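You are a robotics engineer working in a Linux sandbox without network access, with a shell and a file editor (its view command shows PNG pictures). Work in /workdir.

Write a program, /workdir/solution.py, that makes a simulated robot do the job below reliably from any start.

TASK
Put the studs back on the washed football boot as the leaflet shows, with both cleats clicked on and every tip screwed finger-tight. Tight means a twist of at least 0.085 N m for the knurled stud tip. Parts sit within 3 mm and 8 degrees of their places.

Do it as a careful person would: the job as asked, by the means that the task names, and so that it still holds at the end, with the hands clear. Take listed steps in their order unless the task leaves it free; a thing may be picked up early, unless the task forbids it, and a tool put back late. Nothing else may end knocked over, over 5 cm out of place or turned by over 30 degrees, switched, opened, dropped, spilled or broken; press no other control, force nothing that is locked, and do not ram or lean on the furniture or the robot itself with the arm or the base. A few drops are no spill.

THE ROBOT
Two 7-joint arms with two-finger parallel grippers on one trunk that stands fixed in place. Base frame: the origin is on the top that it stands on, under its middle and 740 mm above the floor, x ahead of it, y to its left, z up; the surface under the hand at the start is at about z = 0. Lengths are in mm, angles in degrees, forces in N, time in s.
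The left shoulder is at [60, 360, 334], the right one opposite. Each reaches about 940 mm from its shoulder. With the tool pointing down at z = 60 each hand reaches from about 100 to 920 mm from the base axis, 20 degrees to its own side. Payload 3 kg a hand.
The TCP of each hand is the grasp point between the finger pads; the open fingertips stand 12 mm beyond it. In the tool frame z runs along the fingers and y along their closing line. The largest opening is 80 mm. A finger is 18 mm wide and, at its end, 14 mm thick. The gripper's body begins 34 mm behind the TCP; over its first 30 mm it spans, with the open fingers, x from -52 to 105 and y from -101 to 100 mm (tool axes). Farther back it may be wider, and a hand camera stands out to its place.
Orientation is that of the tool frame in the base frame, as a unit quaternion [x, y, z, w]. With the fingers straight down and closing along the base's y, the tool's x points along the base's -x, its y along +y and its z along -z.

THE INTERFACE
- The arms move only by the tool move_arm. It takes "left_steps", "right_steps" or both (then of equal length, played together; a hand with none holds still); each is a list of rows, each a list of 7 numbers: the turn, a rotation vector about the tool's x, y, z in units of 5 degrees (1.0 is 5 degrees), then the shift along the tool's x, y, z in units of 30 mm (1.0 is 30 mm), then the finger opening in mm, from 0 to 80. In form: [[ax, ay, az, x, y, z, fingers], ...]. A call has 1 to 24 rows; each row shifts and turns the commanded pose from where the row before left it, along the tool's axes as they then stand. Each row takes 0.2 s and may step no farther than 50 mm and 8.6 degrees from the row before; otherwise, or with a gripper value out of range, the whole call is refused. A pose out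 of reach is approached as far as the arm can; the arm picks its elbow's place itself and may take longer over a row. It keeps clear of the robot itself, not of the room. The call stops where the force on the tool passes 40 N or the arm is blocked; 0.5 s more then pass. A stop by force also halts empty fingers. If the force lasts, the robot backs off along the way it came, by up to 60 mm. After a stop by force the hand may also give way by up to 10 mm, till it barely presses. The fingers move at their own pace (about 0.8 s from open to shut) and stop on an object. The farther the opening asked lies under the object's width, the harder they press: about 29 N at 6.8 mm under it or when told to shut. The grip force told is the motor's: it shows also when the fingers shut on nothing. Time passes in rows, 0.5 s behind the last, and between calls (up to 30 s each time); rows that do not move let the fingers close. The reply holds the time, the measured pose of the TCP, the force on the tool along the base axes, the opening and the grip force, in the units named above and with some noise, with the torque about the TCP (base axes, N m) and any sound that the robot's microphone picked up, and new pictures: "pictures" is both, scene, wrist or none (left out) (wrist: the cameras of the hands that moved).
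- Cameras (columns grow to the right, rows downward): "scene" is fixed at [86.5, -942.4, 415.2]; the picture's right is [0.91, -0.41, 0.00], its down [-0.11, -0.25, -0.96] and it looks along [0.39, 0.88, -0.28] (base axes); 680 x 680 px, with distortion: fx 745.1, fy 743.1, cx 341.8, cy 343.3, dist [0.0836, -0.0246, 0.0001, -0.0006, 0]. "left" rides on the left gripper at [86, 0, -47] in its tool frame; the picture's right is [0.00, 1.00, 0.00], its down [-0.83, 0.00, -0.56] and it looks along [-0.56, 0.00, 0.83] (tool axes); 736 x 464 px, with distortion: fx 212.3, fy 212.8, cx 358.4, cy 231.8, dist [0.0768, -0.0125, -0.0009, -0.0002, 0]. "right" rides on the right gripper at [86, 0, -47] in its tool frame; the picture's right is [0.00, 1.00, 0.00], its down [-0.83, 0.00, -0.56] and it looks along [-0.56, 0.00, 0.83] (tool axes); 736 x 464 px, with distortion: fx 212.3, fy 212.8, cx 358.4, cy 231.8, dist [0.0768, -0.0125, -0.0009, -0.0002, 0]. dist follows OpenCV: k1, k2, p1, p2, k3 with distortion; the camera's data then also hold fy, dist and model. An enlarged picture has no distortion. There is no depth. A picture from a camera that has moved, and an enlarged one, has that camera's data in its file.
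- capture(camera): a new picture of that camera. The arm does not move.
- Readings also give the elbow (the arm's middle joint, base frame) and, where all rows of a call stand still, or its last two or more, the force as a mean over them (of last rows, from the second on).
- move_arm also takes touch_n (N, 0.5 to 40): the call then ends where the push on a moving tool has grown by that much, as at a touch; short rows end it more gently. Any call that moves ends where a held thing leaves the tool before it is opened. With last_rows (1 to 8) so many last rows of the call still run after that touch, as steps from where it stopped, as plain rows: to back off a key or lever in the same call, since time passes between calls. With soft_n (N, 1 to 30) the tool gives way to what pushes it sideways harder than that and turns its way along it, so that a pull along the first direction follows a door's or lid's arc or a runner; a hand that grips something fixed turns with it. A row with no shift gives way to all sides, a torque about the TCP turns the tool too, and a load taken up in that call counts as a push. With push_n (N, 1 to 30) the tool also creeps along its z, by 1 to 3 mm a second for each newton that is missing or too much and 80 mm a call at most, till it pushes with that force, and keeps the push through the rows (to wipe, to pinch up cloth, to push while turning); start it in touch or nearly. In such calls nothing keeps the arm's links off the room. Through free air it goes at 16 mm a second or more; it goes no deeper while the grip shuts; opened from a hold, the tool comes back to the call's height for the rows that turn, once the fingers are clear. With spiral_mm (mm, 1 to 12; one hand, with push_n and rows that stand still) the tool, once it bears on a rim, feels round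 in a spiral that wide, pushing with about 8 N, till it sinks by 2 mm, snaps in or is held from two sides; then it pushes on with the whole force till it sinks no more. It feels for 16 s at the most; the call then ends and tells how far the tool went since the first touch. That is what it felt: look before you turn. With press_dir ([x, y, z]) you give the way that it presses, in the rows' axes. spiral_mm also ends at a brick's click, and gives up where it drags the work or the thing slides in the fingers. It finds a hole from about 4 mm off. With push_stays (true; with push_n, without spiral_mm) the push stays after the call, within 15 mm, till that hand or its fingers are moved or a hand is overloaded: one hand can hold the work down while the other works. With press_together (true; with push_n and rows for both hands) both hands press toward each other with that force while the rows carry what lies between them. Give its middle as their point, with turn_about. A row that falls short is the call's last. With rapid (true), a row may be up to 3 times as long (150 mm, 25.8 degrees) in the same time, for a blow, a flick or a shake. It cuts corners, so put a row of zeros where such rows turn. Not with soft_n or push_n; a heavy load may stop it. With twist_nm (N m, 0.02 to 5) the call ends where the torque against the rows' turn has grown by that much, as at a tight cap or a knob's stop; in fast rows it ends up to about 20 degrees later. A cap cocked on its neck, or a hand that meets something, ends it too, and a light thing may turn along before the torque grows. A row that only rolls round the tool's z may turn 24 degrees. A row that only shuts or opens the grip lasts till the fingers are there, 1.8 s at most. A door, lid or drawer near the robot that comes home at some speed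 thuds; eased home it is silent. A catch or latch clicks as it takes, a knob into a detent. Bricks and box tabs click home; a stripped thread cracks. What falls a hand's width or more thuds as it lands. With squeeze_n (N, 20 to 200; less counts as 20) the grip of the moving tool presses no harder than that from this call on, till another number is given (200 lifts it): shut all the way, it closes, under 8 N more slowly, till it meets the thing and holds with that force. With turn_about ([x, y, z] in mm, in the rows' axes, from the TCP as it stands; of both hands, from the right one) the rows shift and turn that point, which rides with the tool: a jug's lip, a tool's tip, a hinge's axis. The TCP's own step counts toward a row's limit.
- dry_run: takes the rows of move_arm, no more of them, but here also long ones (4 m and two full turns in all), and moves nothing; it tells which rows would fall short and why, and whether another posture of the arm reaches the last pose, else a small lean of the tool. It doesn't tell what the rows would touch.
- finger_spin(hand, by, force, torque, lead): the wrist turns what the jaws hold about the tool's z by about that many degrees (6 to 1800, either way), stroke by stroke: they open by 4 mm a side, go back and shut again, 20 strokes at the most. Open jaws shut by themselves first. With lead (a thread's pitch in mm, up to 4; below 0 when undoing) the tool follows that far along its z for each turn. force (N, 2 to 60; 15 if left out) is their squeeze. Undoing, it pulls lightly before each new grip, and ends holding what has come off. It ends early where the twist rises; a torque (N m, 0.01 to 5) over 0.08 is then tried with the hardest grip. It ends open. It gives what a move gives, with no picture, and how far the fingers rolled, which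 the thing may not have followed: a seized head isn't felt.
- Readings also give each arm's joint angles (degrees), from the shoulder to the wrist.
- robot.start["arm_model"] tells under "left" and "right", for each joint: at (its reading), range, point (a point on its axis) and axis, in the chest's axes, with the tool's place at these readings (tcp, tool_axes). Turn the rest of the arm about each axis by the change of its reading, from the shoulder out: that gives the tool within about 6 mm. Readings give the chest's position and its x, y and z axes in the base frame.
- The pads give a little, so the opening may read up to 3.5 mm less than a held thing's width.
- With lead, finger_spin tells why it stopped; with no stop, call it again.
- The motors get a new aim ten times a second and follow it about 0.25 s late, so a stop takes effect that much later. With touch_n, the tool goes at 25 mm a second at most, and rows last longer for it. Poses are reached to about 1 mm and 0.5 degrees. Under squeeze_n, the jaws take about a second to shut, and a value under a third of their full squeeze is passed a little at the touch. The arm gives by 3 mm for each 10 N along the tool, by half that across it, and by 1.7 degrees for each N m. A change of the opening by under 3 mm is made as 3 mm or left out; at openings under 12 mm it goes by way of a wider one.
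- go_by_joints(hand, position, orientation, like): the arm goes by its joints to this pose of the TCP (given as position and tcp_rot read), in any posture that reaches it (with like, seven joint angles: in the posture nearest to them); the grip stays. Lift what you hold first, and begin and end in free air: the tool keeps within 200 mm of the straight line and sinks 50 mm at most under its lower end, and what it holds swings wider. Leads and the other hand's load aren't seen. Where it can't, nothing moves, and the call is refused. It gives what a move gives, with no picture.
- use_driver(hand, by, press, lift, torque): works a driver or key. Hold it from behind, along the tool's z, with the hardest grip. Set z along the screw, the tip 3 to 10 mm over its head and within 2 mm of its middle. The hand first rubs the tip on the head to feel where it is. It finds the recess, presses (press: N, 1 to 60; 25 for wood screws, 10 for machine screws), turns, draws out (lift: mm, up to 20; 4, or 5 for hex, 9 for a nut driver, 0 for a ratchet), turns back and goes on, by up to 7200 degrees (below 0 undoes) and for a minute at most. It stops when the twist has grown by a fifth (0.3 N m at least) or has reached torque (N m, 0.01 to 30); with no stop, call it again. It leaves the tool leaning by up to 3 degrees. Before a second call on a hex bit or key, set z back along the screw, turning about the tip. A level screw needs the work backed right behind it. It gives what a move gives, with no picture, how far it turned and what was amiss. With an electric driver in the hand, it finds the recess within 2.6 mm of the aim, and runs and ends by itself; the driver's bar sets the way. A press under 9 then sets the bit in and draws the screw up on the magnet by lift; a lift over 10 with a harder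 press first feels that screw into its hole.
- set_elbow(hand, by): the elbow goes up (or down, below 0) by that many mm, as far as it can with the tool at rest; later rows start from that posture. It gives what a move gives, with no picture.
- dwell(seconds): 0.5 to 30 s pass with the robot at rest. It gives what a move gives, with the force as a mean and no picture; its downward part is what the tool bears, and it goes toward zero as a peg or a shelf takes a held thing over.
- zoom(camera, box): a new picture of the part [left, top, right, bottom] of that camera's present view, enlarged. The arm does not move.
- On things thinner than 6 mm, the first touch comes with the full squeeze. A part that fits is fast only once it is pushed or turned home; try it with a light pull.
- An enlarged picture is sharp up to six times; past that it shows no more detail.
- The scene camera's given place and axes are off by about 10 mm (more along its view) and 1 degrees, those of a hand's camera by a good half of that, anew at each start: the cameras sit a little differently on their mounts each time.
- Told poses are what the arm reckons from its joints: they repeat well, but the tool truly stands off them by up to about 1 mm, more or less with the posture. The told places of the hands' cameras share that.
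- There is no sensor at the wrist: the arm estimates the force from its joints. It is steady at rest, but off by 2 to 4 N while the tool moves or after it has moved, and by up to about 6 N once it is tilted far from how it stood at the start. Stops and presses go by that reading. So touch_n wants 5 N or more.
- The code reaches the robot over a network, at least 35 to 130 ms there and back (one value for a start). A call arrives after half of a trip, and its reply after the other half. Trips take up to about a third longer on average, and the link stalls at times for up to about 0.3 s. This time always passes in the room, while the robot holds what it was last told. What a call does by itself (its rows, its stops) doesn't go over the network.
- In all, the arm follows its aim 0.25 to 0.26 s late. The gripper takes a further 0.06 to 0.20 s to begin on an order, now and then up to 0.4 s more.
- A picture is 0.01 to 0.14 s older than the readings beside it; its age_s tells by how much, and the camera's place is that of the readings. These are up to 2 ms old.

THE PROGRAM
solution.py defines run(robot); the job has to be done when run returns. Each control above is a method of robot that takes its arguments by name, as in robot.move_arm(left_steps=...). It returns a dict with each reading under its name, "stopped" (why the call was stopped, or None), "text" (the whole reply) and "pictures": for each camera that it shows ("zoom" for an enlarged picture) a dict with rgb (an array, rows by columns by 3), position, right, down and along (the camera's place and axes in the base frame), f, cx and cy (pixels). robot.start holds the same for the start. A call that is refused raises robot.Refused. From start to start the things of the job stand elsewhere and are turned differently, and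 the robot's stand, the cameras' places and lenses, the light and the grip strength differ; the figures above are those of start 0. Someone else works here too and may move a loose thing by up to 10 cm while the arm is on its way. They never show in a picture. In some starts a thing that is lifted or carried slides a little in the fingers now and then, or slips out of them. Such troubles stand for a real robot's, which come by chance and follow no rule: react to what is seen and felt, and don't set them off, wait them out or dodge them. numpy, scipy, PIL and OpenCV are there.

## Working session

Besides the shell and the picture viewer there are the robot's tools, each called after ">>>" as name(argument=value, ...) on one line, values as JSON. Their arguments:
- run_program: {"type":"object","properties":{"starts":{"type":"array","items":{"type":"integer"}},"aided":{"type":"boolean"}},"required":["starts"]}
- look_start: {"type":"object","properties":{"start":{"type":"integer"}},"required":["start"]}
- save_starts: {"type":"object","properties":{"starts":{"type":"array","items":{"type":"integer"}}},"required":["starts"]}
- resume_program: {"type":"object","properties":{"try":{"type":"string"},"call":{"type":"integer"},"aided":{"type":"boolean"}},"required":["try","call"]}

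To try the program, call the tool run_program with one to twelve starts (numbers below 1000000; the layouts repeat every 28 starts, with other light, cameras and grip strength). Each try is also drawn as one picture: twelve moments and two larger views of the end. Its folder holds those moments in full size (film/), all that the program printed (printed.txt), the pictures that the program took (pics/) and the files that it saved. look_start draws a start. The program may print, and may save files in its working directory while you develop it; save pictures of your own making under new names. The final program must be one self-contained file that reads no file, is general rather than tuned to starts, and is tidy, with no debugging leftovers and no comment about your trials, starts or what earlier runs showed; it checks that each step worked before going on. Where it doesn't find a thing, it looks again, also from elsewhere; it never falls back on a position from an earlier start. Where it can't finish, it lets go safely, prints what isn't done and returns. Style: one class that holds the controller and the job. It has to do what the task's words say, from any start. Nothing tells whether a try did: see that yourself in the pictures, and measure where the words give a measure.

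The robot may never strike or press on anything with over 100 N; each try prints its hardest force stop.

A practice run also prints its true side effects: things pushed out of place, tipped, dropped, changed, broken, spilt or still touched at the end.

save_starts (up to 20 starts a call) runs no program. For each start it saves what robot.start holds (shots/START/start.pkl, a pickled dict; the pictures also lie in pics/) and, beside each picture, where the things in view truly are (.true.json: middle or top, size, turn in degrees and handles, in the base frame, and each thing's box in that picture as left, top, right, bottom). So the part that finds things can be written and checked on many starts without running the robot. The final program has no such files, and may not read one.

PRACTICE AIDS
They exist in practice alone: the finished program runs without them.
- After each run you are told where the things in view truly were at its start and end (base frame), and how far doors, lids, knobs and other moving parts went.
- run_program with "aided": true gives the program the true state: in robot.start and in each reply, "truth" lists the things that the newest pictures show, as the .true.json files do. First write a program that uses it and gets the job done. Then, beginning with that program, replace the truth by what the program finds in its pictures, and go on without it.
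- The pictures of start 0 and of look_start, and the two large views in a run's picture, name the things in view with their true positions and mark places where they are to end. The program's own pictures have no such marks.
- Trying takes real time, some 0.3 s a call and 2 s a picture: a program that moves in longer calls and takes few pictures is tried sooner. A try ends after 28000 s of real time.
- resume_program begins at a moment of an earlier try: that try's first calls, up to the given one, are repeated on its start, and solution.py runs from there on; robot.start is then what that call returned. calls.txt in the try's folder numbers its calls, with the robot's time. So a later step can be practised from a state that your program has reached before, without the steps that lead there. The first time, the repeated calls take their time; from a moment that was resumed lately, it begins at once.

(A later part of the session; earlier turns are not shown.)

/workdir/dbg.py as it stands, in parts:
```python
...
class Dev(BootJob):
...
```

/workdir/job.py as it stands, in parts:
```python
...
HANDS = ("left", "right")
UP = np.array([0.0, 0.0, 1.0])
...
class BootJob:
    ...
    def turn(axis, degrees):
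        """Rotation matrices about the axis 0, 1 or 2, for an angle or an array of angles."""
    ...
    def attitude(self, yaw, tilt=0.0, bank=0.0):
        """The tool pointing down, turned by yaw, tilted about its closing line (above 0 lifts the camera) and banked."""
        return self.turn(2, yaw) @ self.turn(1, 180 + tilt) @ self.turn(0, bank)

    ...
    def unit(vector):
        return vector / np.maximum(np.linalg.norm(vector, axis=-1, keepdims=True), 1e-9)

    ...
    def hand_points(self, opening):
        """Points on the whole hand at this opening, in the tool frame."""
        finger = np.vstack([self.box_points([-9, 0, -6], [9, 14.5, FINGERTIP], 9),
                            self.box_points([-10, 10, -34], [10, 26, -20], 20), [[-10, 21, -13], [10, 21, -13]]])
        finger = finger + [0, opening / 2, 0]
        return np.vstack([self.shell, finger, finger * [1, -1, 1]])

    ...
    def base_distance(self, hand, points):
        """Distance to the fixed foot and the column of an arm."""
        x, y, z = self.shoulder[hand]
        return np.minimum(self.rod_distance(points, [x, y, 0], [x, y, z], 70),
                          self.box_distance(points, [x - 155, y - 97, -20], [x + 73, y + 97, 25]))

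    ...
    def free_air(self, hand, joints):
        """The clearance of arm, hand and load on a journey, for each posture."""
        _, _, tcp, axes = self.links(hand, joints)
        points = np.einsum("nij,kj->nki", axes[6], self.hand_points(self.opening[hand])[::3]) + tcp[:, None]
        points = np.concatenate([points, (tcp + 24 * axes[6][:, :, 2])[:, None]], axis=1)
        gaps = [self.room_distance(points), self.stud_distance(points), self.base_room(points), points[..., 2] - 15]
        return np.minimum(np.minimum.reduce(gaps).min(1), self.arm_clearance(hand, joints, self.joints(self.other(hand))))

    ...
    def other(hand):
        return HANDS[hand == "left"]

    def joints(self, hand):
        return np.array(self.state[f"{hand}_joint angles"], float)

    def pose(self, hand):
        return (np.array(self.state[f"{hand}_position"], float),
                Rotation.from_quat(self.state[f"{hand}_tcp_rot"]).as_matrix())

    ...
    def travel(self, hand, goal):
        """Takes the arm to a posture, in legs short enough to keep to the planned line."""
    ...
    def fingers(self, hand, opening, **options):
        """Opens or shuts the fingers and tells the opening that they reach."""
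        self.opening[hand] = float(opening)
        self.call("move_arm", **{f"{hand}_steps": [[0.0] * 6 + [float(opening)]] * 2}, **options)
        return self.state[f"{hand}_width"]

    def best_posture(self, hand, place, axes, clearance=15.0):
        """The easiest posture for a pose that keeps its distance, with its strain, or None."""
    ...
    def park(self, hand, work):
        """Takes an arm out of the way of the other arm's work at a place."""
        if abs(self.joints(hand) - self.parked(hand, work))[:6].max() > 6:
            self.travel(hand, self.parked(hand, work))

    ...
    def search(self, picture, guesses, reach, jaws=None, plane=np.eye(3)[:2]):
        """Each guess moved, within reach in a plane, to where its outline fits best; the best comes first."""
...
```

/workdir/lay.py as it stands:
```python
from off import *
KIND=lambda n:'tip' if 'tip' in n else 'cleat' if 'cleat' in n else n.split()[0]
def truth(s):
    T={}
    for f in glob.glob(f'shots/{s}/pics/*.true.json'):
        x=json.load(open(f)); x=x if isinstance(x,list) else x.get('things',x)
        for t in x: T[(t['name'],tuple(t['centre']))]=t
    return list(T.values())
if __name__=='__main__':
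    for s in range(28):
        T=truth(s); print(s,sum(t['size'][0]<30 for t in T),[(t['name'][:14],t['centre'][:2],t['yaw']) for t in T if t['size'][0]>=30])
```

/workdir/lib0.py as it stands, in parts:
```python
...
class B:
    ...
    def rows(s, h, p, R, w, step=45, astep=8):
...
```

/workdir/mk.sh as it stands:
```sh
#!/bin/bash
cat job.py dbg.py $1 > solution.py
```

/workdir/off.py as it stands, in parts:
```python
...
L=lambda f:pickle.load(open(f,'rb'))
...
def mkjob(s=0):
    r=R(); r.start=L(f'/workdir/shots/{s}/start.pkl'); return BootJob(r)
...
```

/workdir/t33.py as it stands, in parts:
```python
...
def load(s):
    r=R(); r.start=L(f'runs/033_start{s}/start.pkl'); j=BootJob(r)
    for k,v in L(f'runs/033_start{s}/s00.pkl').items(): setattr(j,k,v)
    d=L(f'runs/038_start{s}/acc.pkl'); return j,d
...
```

```bash
cd /workdir && cat > exp35.py <<'E'
def rows_to(j, h, poses, w):
    here, now = j.pose(h); rows = []
    for place, axes in poses:
        rows.append([*Rotation.from_matrix(now.T @ axes).as_rotvec(degrees=True) / 5, *now.T @ (place - here) / 30, w]); here, now = place, axes
    return np.array(rows).tolist()
def probes(robot, n):
    j = Dev(robot); d = pickle.load(open('/workdir/db.pkl', 'rb'))[n]; j.boot, j.leaflet = d['boot'], d['leaflet']
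    h = HANDS[n % 2]; o = j.other(h); dice = np.random.default_rng(n); out = []
    j.fingers(h, 21)
    name = ('oth', 'own')[n // 2]
    c = {'own': j.shoulder[h], 'oth': j.shoulder[o]}[name] * [1, 1, 0]
    for phi0 in list(range(-20, 101, 10)) * 4:
        for _ in range(60):
            phi = -np.sign(c[1]) * phi0
            tilt = dice.choice([45, 45, 35, -30, -20]); yaw = phi + dice.uniform(-50, 50) + 180 * (tilt < 0)
            ax = j.attitude(yaw, tilt)
            if ax[:2, 2] @ (j.turn(2, phi) @ [1, 0, 0])[:2] > 0: ax = j.attitude(yaw + 180, tilt)
            post = j.best_posture(h, c + j.turn(2, phi) @ [200, 0, 230], ax)
            if post and post[1] < 4 and j.free_air(h, post[0])[0] > 10: break
        else: continue
        try: j.park(o, c + j.turn(2, phi) @ [200, 0, 0]); j.travel(h, post[0])
        except Trouble: continue
        for z, dphi, w in ((14, -3, 21), (14, 3, 21), (14, 3, 70), (32, 0, 21)):
            u = j.turn(2, phi + dphi) @ [1, 0, 0]
            poses = [(c + r * u + z * UP, ax) for r in np.linspace(200, 68, 23)]
            r = robot.dry_run(**{f'{h}_steps': rows_to(j, h, poses, w)})
            out.append(dict(hand=h, name=name, poses=poses, text=r['text'], joints=j.joints(h), other=j.joints(o), w=w, tilt=tilt))
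    pickle.dump(out, open('probes.pkl', 'wb')); print(len(out))
def run(robot):
    for n in (0, 1, 2, 3):
        if np.allclose(pickle.load(open(f'/workdir/shots/{n}/start.pkl', 'rb'))['right_position'], robot.start['right_position'], atol=.3): return probes(robot, n)
E
./mk.sh exp35.py
```

```text
(no output)
```

>>> run_program(starts=[0,1,2,3])

```text
start 0: the program ran to its end; ended at 391 s after 390 calls; force stops 0; side effects: none; picture: runs/039_start0/film.png
truly, at the start (base frame, mm): orange stud collar middle [228.0, 296.0, 21.0], turned -89.0 degrees; orange stud collar middle [229.0, 246.0, 21.0], turned -89.0 degrees; white stud collar middle [230.0, 197.0, 20.0], turned -89.0 degrees; white stud collar middle [231.0, 147.0, 20.0], turned -89.0 degrees; white stud collar middle [278.0, 298.0, 20.0], turned -89.0 degrees; white stud collar middle [279.0, 248.0, 20.0], turned -89.0 degrees; blue cleat middle [423.0, 10.0, 7.0], turned -38.0 degrees; blue cleat middle [212.0, 94.0, 7.0], turned 157.0 degrees; knurled stud tip middle [442.0, -40.0, 8.0], turned 111.0 degrees; knurled stud tip middle [209.0, -88.0, 8.0], turned 74.0 degrees; knurled stud tip middle [293.0, -284.0, 8.0], turned -156.0 degrees; knurled stud tip middle [364.0, 63.0, 8.0], turned -22.0 degrees; knurled stud tip middle [230.0, -172.0, 8.0], turned 124.0 degrees; knurled stud tip middle [250.0, -392.0, 8.0], turned 78.0 degrees; boot leaflet middle [644.0, -278.0, 133.0], turned -85.0 degrees
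truly, at the end (base frame, mm): orange stud collar middle [228.0, 296.0, 21.0], turned -89.0 degrees; orange stud collar middle [229.0, 246.0, 21.0], turned -89.0 degrees; white stud collar middle [230.0, 197.0, 20.0], turned -89.0 degrees; white stud collar middle [231.0, 147.0, 20.0], turned -89.0 degrees; white stud collar middle [278.0, 298.0, 20.0], turned -89.0 degrees; white stud collar middle [279.0, 248.0, 20.0], turned -89.0 degrees; blue cleat middle [423.0, 10.0, 7.0], turned -38.0 degrees; blue cleat middle [212.0, 94.0, 7.0], turned 157.0 degrees; knurled stud tip middle [442.0, -40.0, 8.0], turned 111.0 degrees; knurled stud tip middle [209.0, -88.0, 8.0], turned 74.0 degrees; knurled stud tip middle [293.0, -284.0, 8.0], turned -156.0 degrees; knurled stud tip middle [364.0, 63.0, 8.0], turned -22.0 degrees; knurled stud tip middle [230.0, -172.0, 8.0], turned 124.0 degrees; knurled stud tip middle [250.0, -392.0, 8.0], turned 78.0 degrees; football boot middle [290.0, -50.0, 96.0], turned -90.0 degrees; drilled block middle [379.0, -274.0, 9.0], turned -105.0 degrees
204

start 1: the program ran to its end; ended at 405 s after 402 calls; force stops 0; side effects: none; picture: runs/039_start1/film.png
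truly, at the start (base frame, mm): orange stud collar middle [375.0, 419.0, 21.0], turned -114.0 degrees; orange stud collar middle [354.0, 373.0, 21.0], turned -114.0 degrees; white stud collar middle [334.0, 327.0, 20.0], turned -114.0 degrees; white stud collar middle [313.0, 282.0, 20.0], turned -114.0 degrees; white stud collar middle [421.0, 398.0, 20.0], turned -114.0 degrees; white stud collar middle [400.0, 353.0, 20.0], turned -114.0 degrees; blue cleat middle [157.0, 209.0, 7.0], turned -35.0 degrees; knurled stud tip middle [149.0, -261.0, 8.0], turned 63.0 degrees; knurled stud tip middle [168.0, 82.0, 8.0], turned -78.0 degrees; knurled stud tip middle [176.0, -315.0, 8.0], turned 58.0 degrees; knurled stud tip middle [154.0, -167.0, 8.0], turned 121.0 degrees; knurled stud tip middle [358.0, -307.0, 8.0], turned 95.0 degrees; knurled stud tip middle [191.0, -189.0, 8.0], turned -7.0 degrees; boot leaflet middle [532.0, -119.0, 133.0], turned -74.0 degrees; football boot middle [240.0, 50.0, 96.0], turned -90.0 degrees
truly, at the end (base frame, mm): orange stud collar middle [375.0, 419.0, 21.0], turned -114.0 degrees; orange stud collar middle [354.0, 373.0, 21.0], turned -114.0 degrees; white stud collar middle [334.0, 327.0, 20.0], turned -114.0 degrees; white stud collar middle [313.0, 282.0, 20.0], turned -114.0 degrees; white stud collar middle [421.0, 398.0, 20.0], turned -114.0 degrees; white stud collar middle [400.0, 353.0, 20.0], turned -114.0 degrees; blue cleat middle [157.0, 209.0, 7.0], turned -35.0 degrees; blue cleat middle [186.0, 419.0, 7.0], turned -42.0 degrees; knurled stud tip middle [149.0, -261.0, 8.0], turned 63.0 degrees; knurled stud tip middle [168.0, 82.0, 8.0], turned -78.0 degrees; knurled stud tip middle [176.0, -315.0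, 8.0], turned 58.0 degrees; knurled stud tip middle [154.0, -167.0, 8.0], turned 121.0 degrees; knurled stud tip middle [358.0, -307.0, 8.0], turned 95.0 degrees; knurled stud tip middle [191.0, -189.0, 8.0], turned -7.0 degrees; football boot middle [240.0, 50.0, 96.0], turned -90.0 degrees; peg board middle [367.0, 340.0, 10.0], turned -114.0 degrees
204

start 2: the program ran to its end; ended at 213 s after 310 calls; force stops 0; side effects: none; picture: runs/039_start2/film.png
truly, at the start (base frame, mm): orange stud collar middle [355.0, 288.0, 21.0], turned -110.0 degrees; orange stud collar middle [338.0, 240.0, 21.0], turned -110.0 degrees; white stud collar middle [321.0, 193.0, 20.0], turned -110.0 degrees; white stud collar middle [304.0, 146.0, 20.0], turned -110.0 degrees; white stud collar middle [402.0, 271.0, 20.0], turned -110.0 degrees; white stud collar middle [385.0, 224.0, 20.0], turned -110.0 degrees; blue cleat middle [236.0, 282.0, 7.0], turned -141.0 degrees; blue cleat middle [201.0, -29.0, 7.0], turned 14.0 degrees; knurled stud tip middle [378.0, -12.0, 8.0], turned -50.0 degrees; knurled stud tip middle [315.0, -468.0, 8.0], turned -54.0 degrees; knurled stud tip middle [385.0, -225.0, 8.0], turned 161.0 degrees; knurled stud tip middle [376.0, -254.0, 8.0], turned -84.0 degrees; knurled stud tip middle [434.0, -143.0, 8.0], turned -84.0 degrees; boot leaflet middle [513.0, -442.0, 133.0], turned -89.0 degrees; peg board middle [353.0, 208.0, 10.0], turned -110.0 degrees
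truly, at the end (base frame, mm): orange stud collar middle [355.0, 288.0, 21.0], turned -110.0 degrees; orange stud collar middle [338.0, 240.0, 21.0], turned -110.0 degrees; white stud collar middle [321.0, 193.0, 20.0], turned -110.0 degrees; white stud collar middle [304.0, 146.0, 20.0], turned -110.0 degrees; white stud collar middle [402.0, 271.0, 20.0], turned -110.0 degrees; white stud collar middle [385.0, 224.0, 20.0], turned -110.0 degrees; blue cleat middle [236.0, 282.0, 7.0], turned -141.0 degrees; blue cleat middle [201.0, -29.0, 7.0], turned 14.0 degrees; knurled stud tip middle [378.0, -12.0, 8.0], turned -50.0 degrees; knurled stud tip middle [315.0, -468.0, 8.0], turned -54.0 degrees; knurled stud tip middle [385.0, -225.0, 8.0], turned 161.0 degrees; knurled stud tip middle [376.0, -254.0, 8.0], turned -84.0 degrees; knurled stud tip middle [434.0, -143.0, 8.0], turned -84.0 degrees; football boot middle [290.0, -100.0, 96.0], turned -90.0 degrees; peg board middle [353.0, 208.0, 10.0], turned -110.0 degrees
208

start 3: the program ran to its end; ended at 265 s after 317 calls; force stops 0; side effects: none; picture: runs/039_start3/film.png
truly, at the start (base frame, mm): orange stud collar middle [191.0, 258.0, 21.0], turned -73.0 degrees; orange stud collar middle [206.0, 210.0, 21.0], turned -73.0 degrees; white stud collar middle [220.0, 162.0, 20.0], turned -73.0 degrees; white stud collar middle [234.0, 114.0, 20.0], turned -73.0 degrees; white stud collar middle [239.0, 272.0, 20.0], turned -73.0 degrees; white stud collar middle [253.0, 224.0, 20.0], turned -73.0 degrees; blue cleat middle [395.0, 384.0, 7.0], turned 84.0 degrees; blue cleat middle [286.0, 368.0, 7.0], turned -138.0 degrees; knurled stud tip middle [200.0, -234.0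, 8.0], turned 45.0 degrees; knurled stud tip middle [265.0, -282.0, 8.0], turned 125.0 degrees; knurled stud tip middle [416.0, -315.0, 8.0], turned -31.0 degrees; knurled stud tip middle [211.0, -179.0, 8.0], turned -155.0 degrees; knurled stud tip middle [323.0, -412.0, 8.0], turned -171.0 degrees; knurled stud tip middle [422.0, -201.0, 8.0], turned 144.0 degrees; boot leaflet middle [627.0, -247.0, 133.0], turned -94.0 degrees; football boot middle [290.0, -50.0, 96.0], turned -90.0 degrees
truly, at the end (base frame, mm): orange stud collar middle [191.0, 258.0, 21.0], turned -73.0 degrees; orange stud collar middle [206.0, 210.0, 21.0], turned -73.0 degrees; white stud collar middle [220.0, 162.0, 20.0], turned -73.0 degrees; white stud collar middle [234.0, 114.0, 20.0], turned -73.0 degrees; white stud collar middle [239.0, 272.0, 20.0], turned -73.0 degrees; white stud collar middle [253.0, 224.0, 20.0], turned -73.0 degrees; blue cleat middle [395.0, 384.0, 7.0], turned 84.0 degrees; blue cleat middle [286.0, 368.0, 7.0], turned -138.0 degrees; knurled stud tip middle [200.0, -234.0, 8.0], turned 45.0 degrees; knurled stud tip middle [265.0, -282.0, 8.0], turned 125.0 degrees; knurled stud tip middle [416.0, -315.0, 8.0], turned -31.0 degrees; knurled stud tip middle [211.0, -179.0, 8.0], turned -155.0 degrees; knurled stud tip middle [323.0, -412.0, 8.0], turned -171.0 degrees; knurled stud tip middle [422.0, -201.0, 8.0], turned 144.0 degrees; football boot middle [290.0, -50.0, 96.0], turned -90.0 degrees; drilled block middle [319.0, -225.0, 9.0], turned -87.0 degrees
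208
```

```bash
cd /workdir && cat > t43.py <<'E'
from off import *
import re, collections
why=collections.Counter(); rows=[]
for n in range(4):
  j=mkjob(n)
  for b in L(f'runs/039_start{n}/probes.pkl'):
    m=re.search(r'row (\d+): ([^;]*); short by ([\d.]+) mm and ([\d.]+)',b['text'])
    if not m: why[b['name'],'free']+=1; continue
    row,w,mm,deg=int(m[1]),m[2],float(m[3]),float(m[4]); why[b['name'],w[:40],row==1]+=1
    if row==1 or 'meet' not in w or deg>1: continue
    h=b['hand']; o=h if b['name']=='own' else j.other(h)
    place,ax=b['poses'][row-1]; u=j.unit(b['poses'][0][0]-b['poses'][1][0]); place=place+u*mm
    P=j.hand_points(21); pts=P@ax.T+place; D=j.base_distance(o,pts); k=D.argmin()
    rel=(pts-j.shoulder[o]*[1,1,0])*[1,-np.sign(j.shoulder[o][1]),1]
    rows.append(dict(name=b['name'],w=b['w'],tilt=b['tilt'],d=D.min(),pt=rel[k],tp=P[k],rel=rel,z=place[2],tcp=(place-j.shoulder[o]*[1,1,0])*[1,-np.sign(j.shoulder[o][1]),1],ax=ax,side=np.sign(j.shoulder[o][1]),why=w))
for k,v in sorted(why.items(),key=str): print(k,v)
pickle.dump(rows,open('probesF.pkl','wb'))
im=np.full((900,900,3),255,np.uint8); S=4
def Pp(p): return (int((p[0]+60)*S),int(880-(p[1]+60)*S))
cv2.rectangle(im,Pp((-155,-97)),Pp((73,97)),(0,0,0)); cv2.circle(im,Pp((0,0)),70*S,(0,0,0))
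for r in rows:
    col=(0,0,255) if r['pt'][2]>45 else (255,0,0) if r['z']<20 else (0,160,0)
    if r['w']==21: cv2.circle(im,Pp(r['pt']),3,col,-1)
    else: cv2.circle(im,Pp(r['pt']),5,col,1)
for p in ((89,99),(60,120),(116,45)): cv2.circle(im,Pp(p),7*S,(0,128,255),2)
cv2.imwrite('v/a.png',im)
E
python t43.py
```

```text
('oth', "the arm would meet the robot's body", False) 326
('oth', "the arm would meet the robot's body", True) 45
('oth', 'joint 6 at its end (1 is at the shoulder', True) 2
('oth', 'joint 6, 7 at its end (1 is at the shoul', True) 3
('oth', 'the arm is stretched', True) 28
('oth', 'the arm would meet the other arm', False) 4
('own', "the arm would meet the robot's body", False) 262
('own', "the arm would meet the robot's body", True) 78
('own', 'joint 1, 4 at its end (1 is at the shoul', False) 1
('own', 'joint 4 at its end (1 is at the shoulder', False) 22
('own', 'joint 4, 7 at its end (1 is at the shoul', False) 53
```

View /workdir/v/a.png

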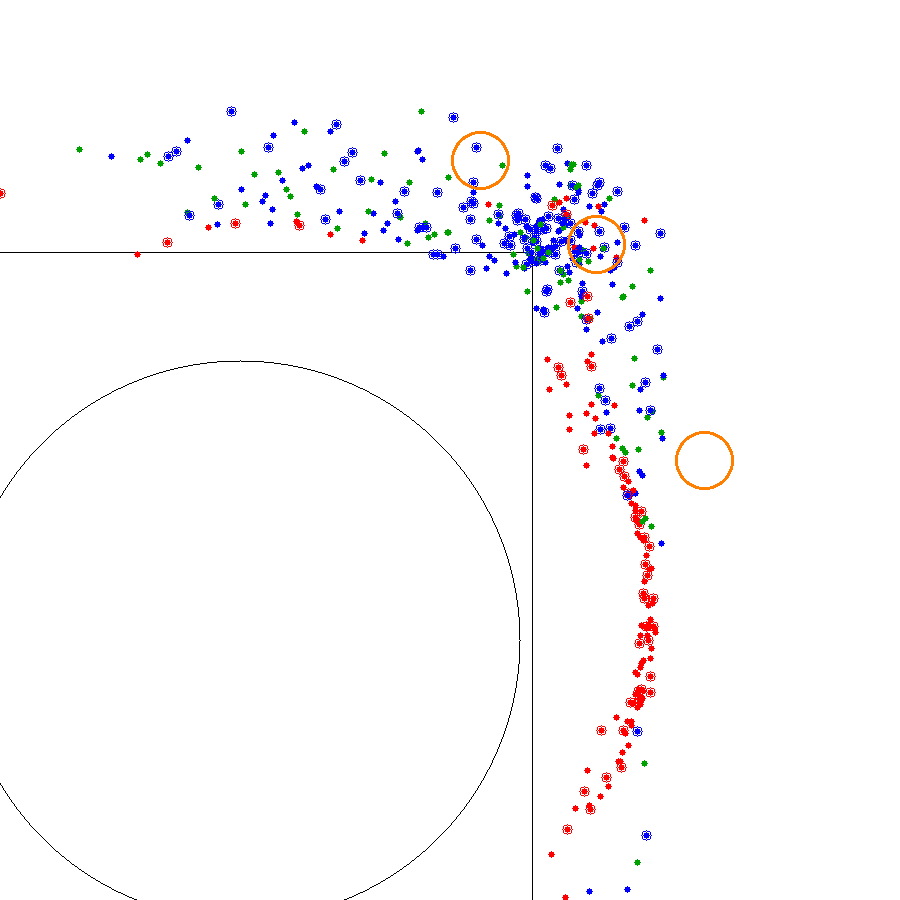

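```bash
cd /workdir && cat > t44.py <<'E'
from off import *
rows=[r for r in L('probesF.pkl') if r['w']==21]; j=mkjob(0); P=j.hand_points(21); n=len(j.shell)
fing=np.arange(len(P))>=n
print('min radius by azimuth (rows) and height band')
for name,sel in (('fingers',fing),('body',~fing&(P[:,2]>-105))):
    A=np.vstack([r['rel'][sel] for r in rows]); az=np.degrees(np.arctan2(A[:,1],A[:,0])); rr=np.hypot(A[:,0],A[:,1])
    print(name)
    for a in range(-30,121,15):
        print(a,[int(rr[(abs(az-a)<7.5)&(A[:,2]>=z0)&(A[:,2]<z1)].min(initial=999)) for z0,z1 in ((-20,15),(15,30),(30,50),(50,70),(70,100),(100,150))])
# stops that the column does not explain
for r in rows: r['col']=np.hypot(*r['rel'][:,:2].T).min(); r['colb']=np.hypot(*r['rel'][~fing][:,:2].T).min()
un=[r for r in rows if r['col']>106]; print(len(rows),len(un))
im=np.full((900,900,3),255,np.uint8); S=4
def Pp(p): return (int((p[0]+60)*S),int(880-(p[1]+60)*S))
cv2.rectangle(im,Pp((-155,-97)),Pp((73,97)),(0,0,0)); cv2.circle(im,Pp((0,0)),104*S,(0,0,0))
for r in rows:
    k=np.hypot(*r['rel'][:,:2].T).argmin(); pt=r['rel'][k]
    cv2.circle(im,Pp(pt),3,(255,0,0) if fing[k] and r['z']<20 else (0,160,0) if fing[k] else (0,0,255),-1)
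for p in ((89,99),(60,120),(116,45)): cv2.circle(im,Pp(p),7*S,(0,128,255),2)
cv2.imwrite('v/a.png',im)
E
python t44.py
```

```text
min radius by azimuth (rows) and height band
fingers
-30 [112, 113, 120, 126, 999, 999]
-15 [102, 105, 110, 124, 999, 999]
0 [103, 102, 107, 113, 999, 999]
15 [103, 104, 108, 114, 999, 999]
30 [104, 106, 111, 114, 999, 999]
45 [107, 109, 114, 120, 999, 999]
60 [107, 107, 112, 115, 999, 999]
75 [106, 105, 110, 116, 999, 999]
90 [104, 107, 112, 117, 999, 999]
105 [110, 112, 122, 129, 999, 999]
120 [133, 143, 143, 136, 999, 999]
body
-30 [191, 123, 104, 93, 99, 94]
-15 [179, 123, 105, 93, 92, 97]
0 [175, 127, 108, 97, 99, 99]
15 [176, 131, 111, 99, 100, 100]
30 [178, 127, 108, 96, 97, 101]
45 [180, 127, 108, 98, 99, 102]
60 [181, 128, 108, 97, 99, 102]
75 [179, 131, 109, 98, 99, 102]
90 [187, 133, 109, 97, 97, 100]
105 [243, 161, 113, 100, 103, 99]
120 [253, 163, 126, 114, 110, 105]
441 33
```

View /workdir/v/a.png

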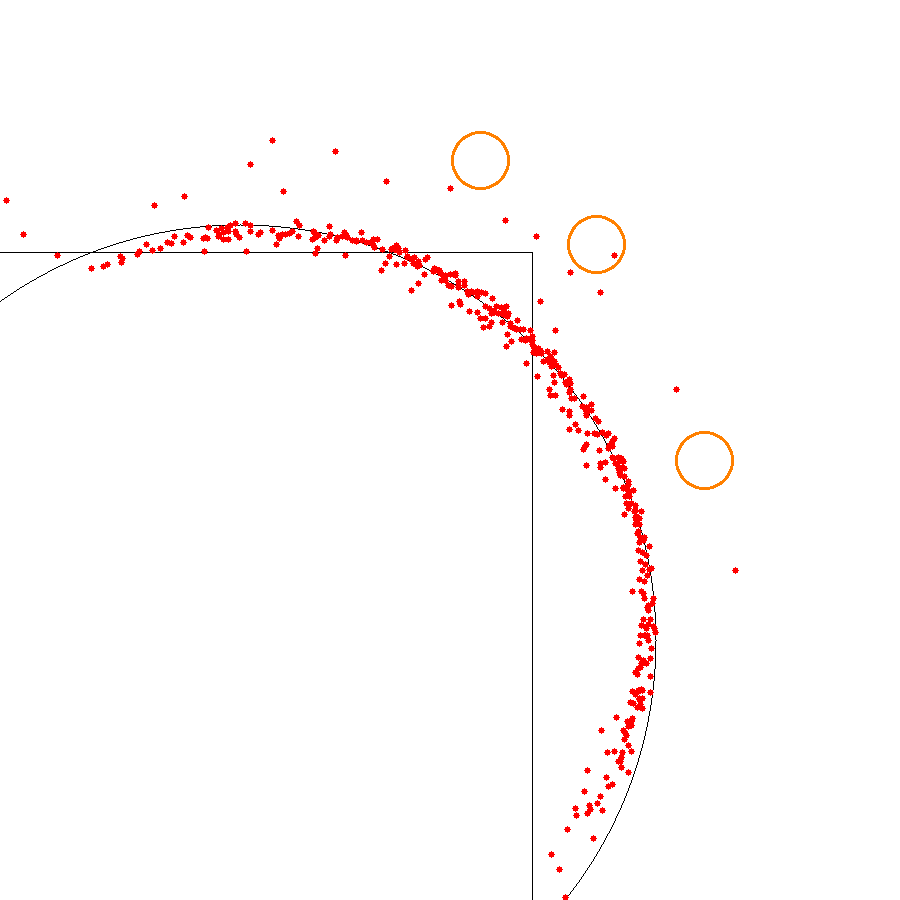

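```bash
cd /workdir; sed -i 's/\[x + 73, y + 97, 25\]/[x - 15, y + 97, 25]/' job.py && python t41.py "[(1,(-91,-311)),(26,(-70,-240)),(18,(-104,-124)),(25,(-45,387)),(10,(-59,63)),(26,(-24,190))]"; (timeout 450 python mock.py 1 26 25 23 2>&1 | grep -v Trying | cut -c1-330)
```

```text
1 tip [ 149. -261.    8.] boot[240.  50.   0.]:
  9.8 [227 -24  -2  -6   8] 10/-1 base,low,depth
  8.3 [83 49 -5 -6 10] -23/-23 base,table,low,depth
  7.3 [191 -25 -15   5   8] 5/-9 base,low,depth
  6.5 [52 48  0 -6  9] 4/4 base,low
  5.4 [ 0 36 11 -1 10] 10/28 base,low,depth
26 tip [ 120. -240.    8.] boot[190.   0.   0.]:
  10.6 [281 -30   7   0   9] -10/x room,base,table,depth
  10.5 [245 -24  -1  -6   8] 4/-63 room,base,depth
  8.4 [16 41 11 -3  8] -40/-9 room,base
  5.9 [43 48 17 -5 11] -59/-59 room,table,depth
  -1.3 [106  48 -11  -3   9] -43/-25 room
18 tip [ 186. -174.    8.] boot[290. -50.   0.]:
  2.9 [135  50 -15  -2   9] -15/7 room,table,low,depth
  1.9 [112  -2  19   6  10] 30/30 room,depth
  1.8 [290   0 -19  -5  11] 38/38 room,depth
  1.1 [111  54   6  -6   9] -4/-4 room,table,low
  -1.9 [323 -36  18   3  11] 3/31 room,table,low
25 orange [145. 237.  21.] boot[ 190. -150.    0.]:
  13.7 [152 -27   0   6   9] 83/85 base,low,depth
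  13.4 [119 -24   1   6   8] 58/59 base,low,depth
  13.3 [276  46   0  -6   9] 51/51 low,depth
  11.1 [349  40  -1  -5   9] 38/76 base,low,depth
  6.9 [ 87 -13   0  -2   9] 53/53 base,depth
10 tip [231. 213.   8.] boot[290. 150.   0.]:
  6.5 [348 -33  -2  -1  10] -1/-1 room,base,table,low
  0.1 [199  52   5   1   8] 11/48 room,base,table,low,depth
  -0.2 [224  52 -13  -6  11] 13/46 room,base,low
  -2.0 [ 26 -36   1   4   8] 25/12 room,base,low
26 tip [166. 190.   7.] boot[190.   0.   0.]:
  16.0 [145   7  -1  -6   8] 33/11 depth
  12.8 [264   0  -2  -3   8] 31/-1 room,base
  8.3 [334 -13  -7   4  10] 26/3 room,base,depth
  4.3 [214 -29  11   6  11] 44/11 room,base,low,depth
  1.3 [26 31 -4  1  8] 56/21 room,base,low,depth
26 cpu63 picks19 c[ 35 188]:r-8 c[-63 183]:r3b2 t[-24 190]:r8 t[  59 -174]:l-8 t[ -70 -240]:l-24c6 t[ -56 -157]:l8 t[  36 -382]:l-8 BAD tip[ 29. -50.]: NOPLAN tip ['left', 'right'] [-24. 190.]/90
1 cpu66 picks20 c[-83 159]:r8 c[-54 369]:l47 o[135 369]:l-8 t[ -91 -311]:l-30 R4/0s t[-72  32]:l-24b4 R4/2s t[ -64 -365]:l-32b-1
23 cpu55 picks22 o[-31 399]:r0 t[ -60 -210]:l38b3c19 t[ 125 -341]:r0 t[111 -13]:r-8 t[59 81]:r-30 t[ 96 -76]:l-8 t[ -66 -325]:r50
25 cpu85 picks22 c[-47 159]:r30 o[-45 387]:r-8 t[  87 -126]:l-8 t[ 109 -383]:r-8 t[ -33 -342]:r30 R4/0s BAD tip[-29. -50.]: no hand reaches the seat of the tip
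```

```bash
cd /workdir && for s in 28 33 39 46 48 50; do grep -h "finger_spin\|screw_in" runs/033_start$s/log.txt | sed -e 's/the twist at the wrist rose to the torque asked for/TW/' -e 's/! finger_spin \[\]//' | awk '{ if ($2=="screw_in") printf "%s\n", $3; else printf "t%s %s %s n%s %s->%s | ", $1,$2,$3,$4,$5,$6 }'; done; grep -l finger_spin runs/01[4-9]*/printed.txt runs/020*/printed.txt 2>/dev/null; grep -h -i "rolled" runs/01[0-9]*/printed.txt runs/020*/printed.txt | cut -c1-260 | head -20
```

```text
t389 None 400.0 n3 -158.4->62.1 | t415 TW 154.0 n3 62.1->-22.3 | right
t540 None 400.0 n3 70.0->-149.1 | t564 TW 121.0 n3 -149.1->-49.2 | left
t851 None 400.0 n3 65.3->-154.8 | t877 TW 122.0 n3 -154.8->-65.7 | left
t1002 None 400.0 n3 60.4->-155.9 | t1028 TW 135.0 n3 -155.9->-61.5 | left
t1168 None 400.0 n3 49.1->-162.2 | t1193 TW 121.0 n3 -162.2->-61.9 | left
t1377 None 400.0 n3 62.4->-145.5 | t1402 TW 111.0 n3 -145.5->-51.7 | left
t501 None 400.0 n3 61.2->-145.1 | t529 TW 153.0 n3 -145.1->-92.0 | left
t623 None 400.0 n3 56.3->-153.4 | t648 TW 142.0 n3 -153.4->-66.4 | left
t902 None 400.0 n3 -105.3->75.7 | t940 TW 358.0 n4 75.7->14.9 | right
t1079 None 400.0 n3 -144.5->60.4 | t1119 TW 184.0 n5 60.4->-11.9 | right
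t1278 None 400.0 n3 -160.8->62.1 | t1305 TW 140.0 n3 62.1->-17.0 | right
t1439 None 400.0 n3 -149.6->54.2 | t1468 TW 153.0 n3 54.2->4.0 | right
t457 None 400.0 n3 -136.7->83.0 | t482 TW 116.0 n3 83.0->-20.6 | right
t614 None 400.0 n3 -139.5->79.6 | t638 TW 110.0 n3 79.6->-22.8 | right
t916 None 400.0 n3 -145.1->64.2 | t941 TW 111.0 n3 64.2->-32.3 | right
t1068 None 400.0 n3 -151.5->60.0 | t1093 TW 135.0 n3 60.0->-34.4 | right
t1272 None 400.0 n3 -149.0->53.4 | t1296 TW 111.0 n3 53.4->-47.1 | right
t1541 None 400.0 n3 61.8->-145.4 | t1566 TW 111.0 n3 -145.4->-42.4 | left
t387 None 400.0 n3 -137.5->82.5 | t412 TW 131.0 n3 82.5->-18.7 | right
t508 None 400.0 n3 -140.2->79.3 | t535 TW 144.0 n3 79.3->-8.6 | right
t824 None 400.0 n3 65.1->-155.0 | t849 TW 111.0 n3 -155.0->-61.6 | left
t974 None 400.0 n3 59.0->-157.9 | t1000 TW 154.0 n3 -157.9->-79.8 | left
t1145 None 400.0 n3 49.9->-162.7 | t1171 TW 123.0 n3 -162.7->-72.3 | left
t562 None 400.0 n3 -152.1->67.1 | t586 TW 111.0 n3 67.1->-30.1 | right
t686 None 400.0 n3 64.8->-142.3 | t712 TW 114.0 n3 -142.3->-46.1 | left
t983 None 400.0 n3 58.5->-160.3 | t1007 TW 111.0 n3 -160.3->-60.7 | left
t1148 None 400.0 n3 55.2->-164.6 | t1172 TW 133.0 n3 -164.6->-65.3 | left
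t1337 None 400.0 n3 64.8->-155.3 | t1361 TW 111.0 n3 -155.3->-45.5 | left
t1660 None 400.0 n3 58.5->-158.3 | t1686 TW 118.0 n3 -158.3->-63.2 | left
t410 None 400.0 n3 -157.5->62.9 | t434 TW 111.0 n3 62.9->-36.9 | right
t520 None 400.0 n3 -139.7->79.2 | t544 TW 133.0 n3 79.2->-22.2 | right
t796 None 400.0 n3 64.1->-154.7 | t820 TW 111.0 n3 -154.7->-56.5 | left
RAISED
RAISED
RAISED
RAISED
RAISED
spin t=113.4 p=[269.2, 41.9, 168.2] F=[0.5, 0.9, 0.3] M=[0.04, -0.1, 0.03] w=0.0 g=22.8 ['heard: thud', 'stops so far: 3, the hardest at 56 N', 'fingers rolled: 190.0', 'strokes: 2', 'stopped: the grip shut on nothing'] [ 49.2 -10.9   8.  159.4   3.2  31.3 -15
spin t=115.6 p=[269.2, 41.9, 168.2] F=[0.5, 0.9, 0.3] M=[0.03, -0.09, 0.06] w=0.0 g=23.0 ['stops so far: 3, the hardest at 56 N', 'fingers rolled: 0.0', 'strokes: 0', 'stopped: the jaws are shut, and hold nothing'] [ 49.2 -10.9   8.  159.4   3.2  31.3 -15.8]
spin t=117.7 p=[269.2, 41.9, 168.2] F=[0.5, 1.0, 0.3] M=[-0.01, -0.11, 0.06] w=0.0 g=22.7 ['stops so far: 3, the hardest at 56 N', 'fingers rolled: 0.0', 'strokes: 0', 'stopped: the jaws are shut, and hold nothing'] [ 49.2 -10.9   8.  159.4   3.2  31.3 -15.8]
spin t=147.6 p=[269.3, 40.3, 167.7] F=[0.9, 0.2, -0.5] M=[0.04, -0.05, -0.1] w=22.0 g=0.1 ['fingers rolled: 720.0', 'strokes: 5'] [  90.5  -12.7  -36.3  158.9  -13.8   32.1 -173.9]
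spin t=195.2 p=[270.0, 39.8, 166.5] F=[0.6, -0.1, -0.8] M=[0.02, -0.1, -0.02] w=21.6 g=0.0 ['fingers rolled: 720.0', 'strokes: 5'] [  91.2  -12.2  -37.   158.5  -13.1   32.4 -174.1]
spin t=265.1 p=[272.9, 41.0, 166.9] F=[0.6, -0.4, 0.4] M=[0.09, 0.07, 0.0] w=21.8 g=0.1 ['fingers rolled: 559.0', 'strokes: 7'] [  70.9  -10.4  -15.6  158.8   -5.1   31.3 -198.3]
spin t=126.4 p=[270.2, 39.7, 169.5] F=[-0.3, 0.2, 1.7] M=[0.12, -0.08, 0.02] w=22.0 g=0.0 ['fingers rolled: 360.0', 'strokes: 3'] [  89.4  -12.8  -35.3  158.9  -13.9   31.9 -173.5] {'stopped': None, 'clock': 126.4, 'fingers rolled': 360.0, 'strokes': 3, 'pictu
spin t=153.2 p=[269.6, 39.4, 168.9] F=[0.4, 1.2, -0.5] M=[-0.13, 0.05, 0.01] w=22.0 g=0.0 ['fingers rolled: 360.0', 'strokes: 3'] [  89.3  -12.6  -35.   158.9  -13.6   31.9 -173.6] {'stopped': None, 'clock': 153.2, 'fingers rolled': 360.0, 'strokes': 3, 'pictu
spin t=179.7 p=[269.3, 41.5, 167.7] F=[0.5, 0.2, 0.6] M=[0.11, -0.08, -0.01] w=22.0 g=0.0 ['fingers rolled: 360.0', 'strokes: 3'] [  89.5  -12.9  -35.4  159.2  -14.7   31.7 -173. ] {'stopped': None, 'clock': 179.7, 'fingers rolled': 360.0, 'strokes': 3, 'pictu
spin t=206.4 p=[269.3, 42.6, 167.1] F=[0.1, 0.0, -0.2] M=[0.04, 0.03, -0.01] w=21.6 g=0.1 ['fingers rolled: 360.0', 'strokes: 3'] [  89.2  -12.9  -35.3  159.4  -14.2   31.6 -173.6] {'stopped': None, 'clock': 206.4, 'fingers rolled': 360.0, 'strokes': 3, 'pictu
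spin t=266.0 p=[269.6, 39.5, 166.7] F=[-0.1, 1.5, -0.5] M=[-0.15, -0.12, -0.04] w=21.8 g=0.1 ['fingers rolled: 291.0', 'strokes: 8'] [  84.4  -11.4  -29.6  158.7  -10.9   31.8 -124.9] {'stopped': None, 'clock': 266.0, 'fingers rolled': 291.0, 'strokes': 8, 'pi
['clock: 266.0', 'left_position: [269.6, 39.5, 166.7]', 'left_tcp_rot: [0.997, -0.083, 0.0, -0.002]', 'left_ft_force: [-0.1, 1.5, -0.5]', 'left_mean force: [-0.02, 1.26, -0.36]', 'left_moment: [-0.15, -0.12, -0.04]', 'left_width: 21.8', 'left_grasp_force: 0.1'
g=29.0 shut 0.000 rolled 0.070 0.015 open 0.000 diff 0.015 moved 0.1 None
g=28.8 shut 0.000 rolled -0.040 -0.080 open -0.080 diff 0.000 moved 0.0 None
g=28.9 shut -0.085 rolled 0.040 0.030 open -0.015 diff 0.045 moved 0.0 None
g=28.8 shut -0.050 rolled 0.010 -0.050 open -0.055 diff 0.005 moved 0.1 None
g=29.3 shut -0.045 rolled 0.070 0.000 open -0.020 diff 0.020 moved 0.0 None
g=28.7 shut -0.030 rolled 0.110 -0.010 open 0.015 diff -0.025 moved 0.0 None
g=28.6 shut 0.020 rolled -0.030 -0.075 open -0.045 diff -0.030 moved 0.1 None
g=29.3 shut -0.035 rolled 0.030 -0.070 open -0.065 diff -0.005 moved 0.0 None
```

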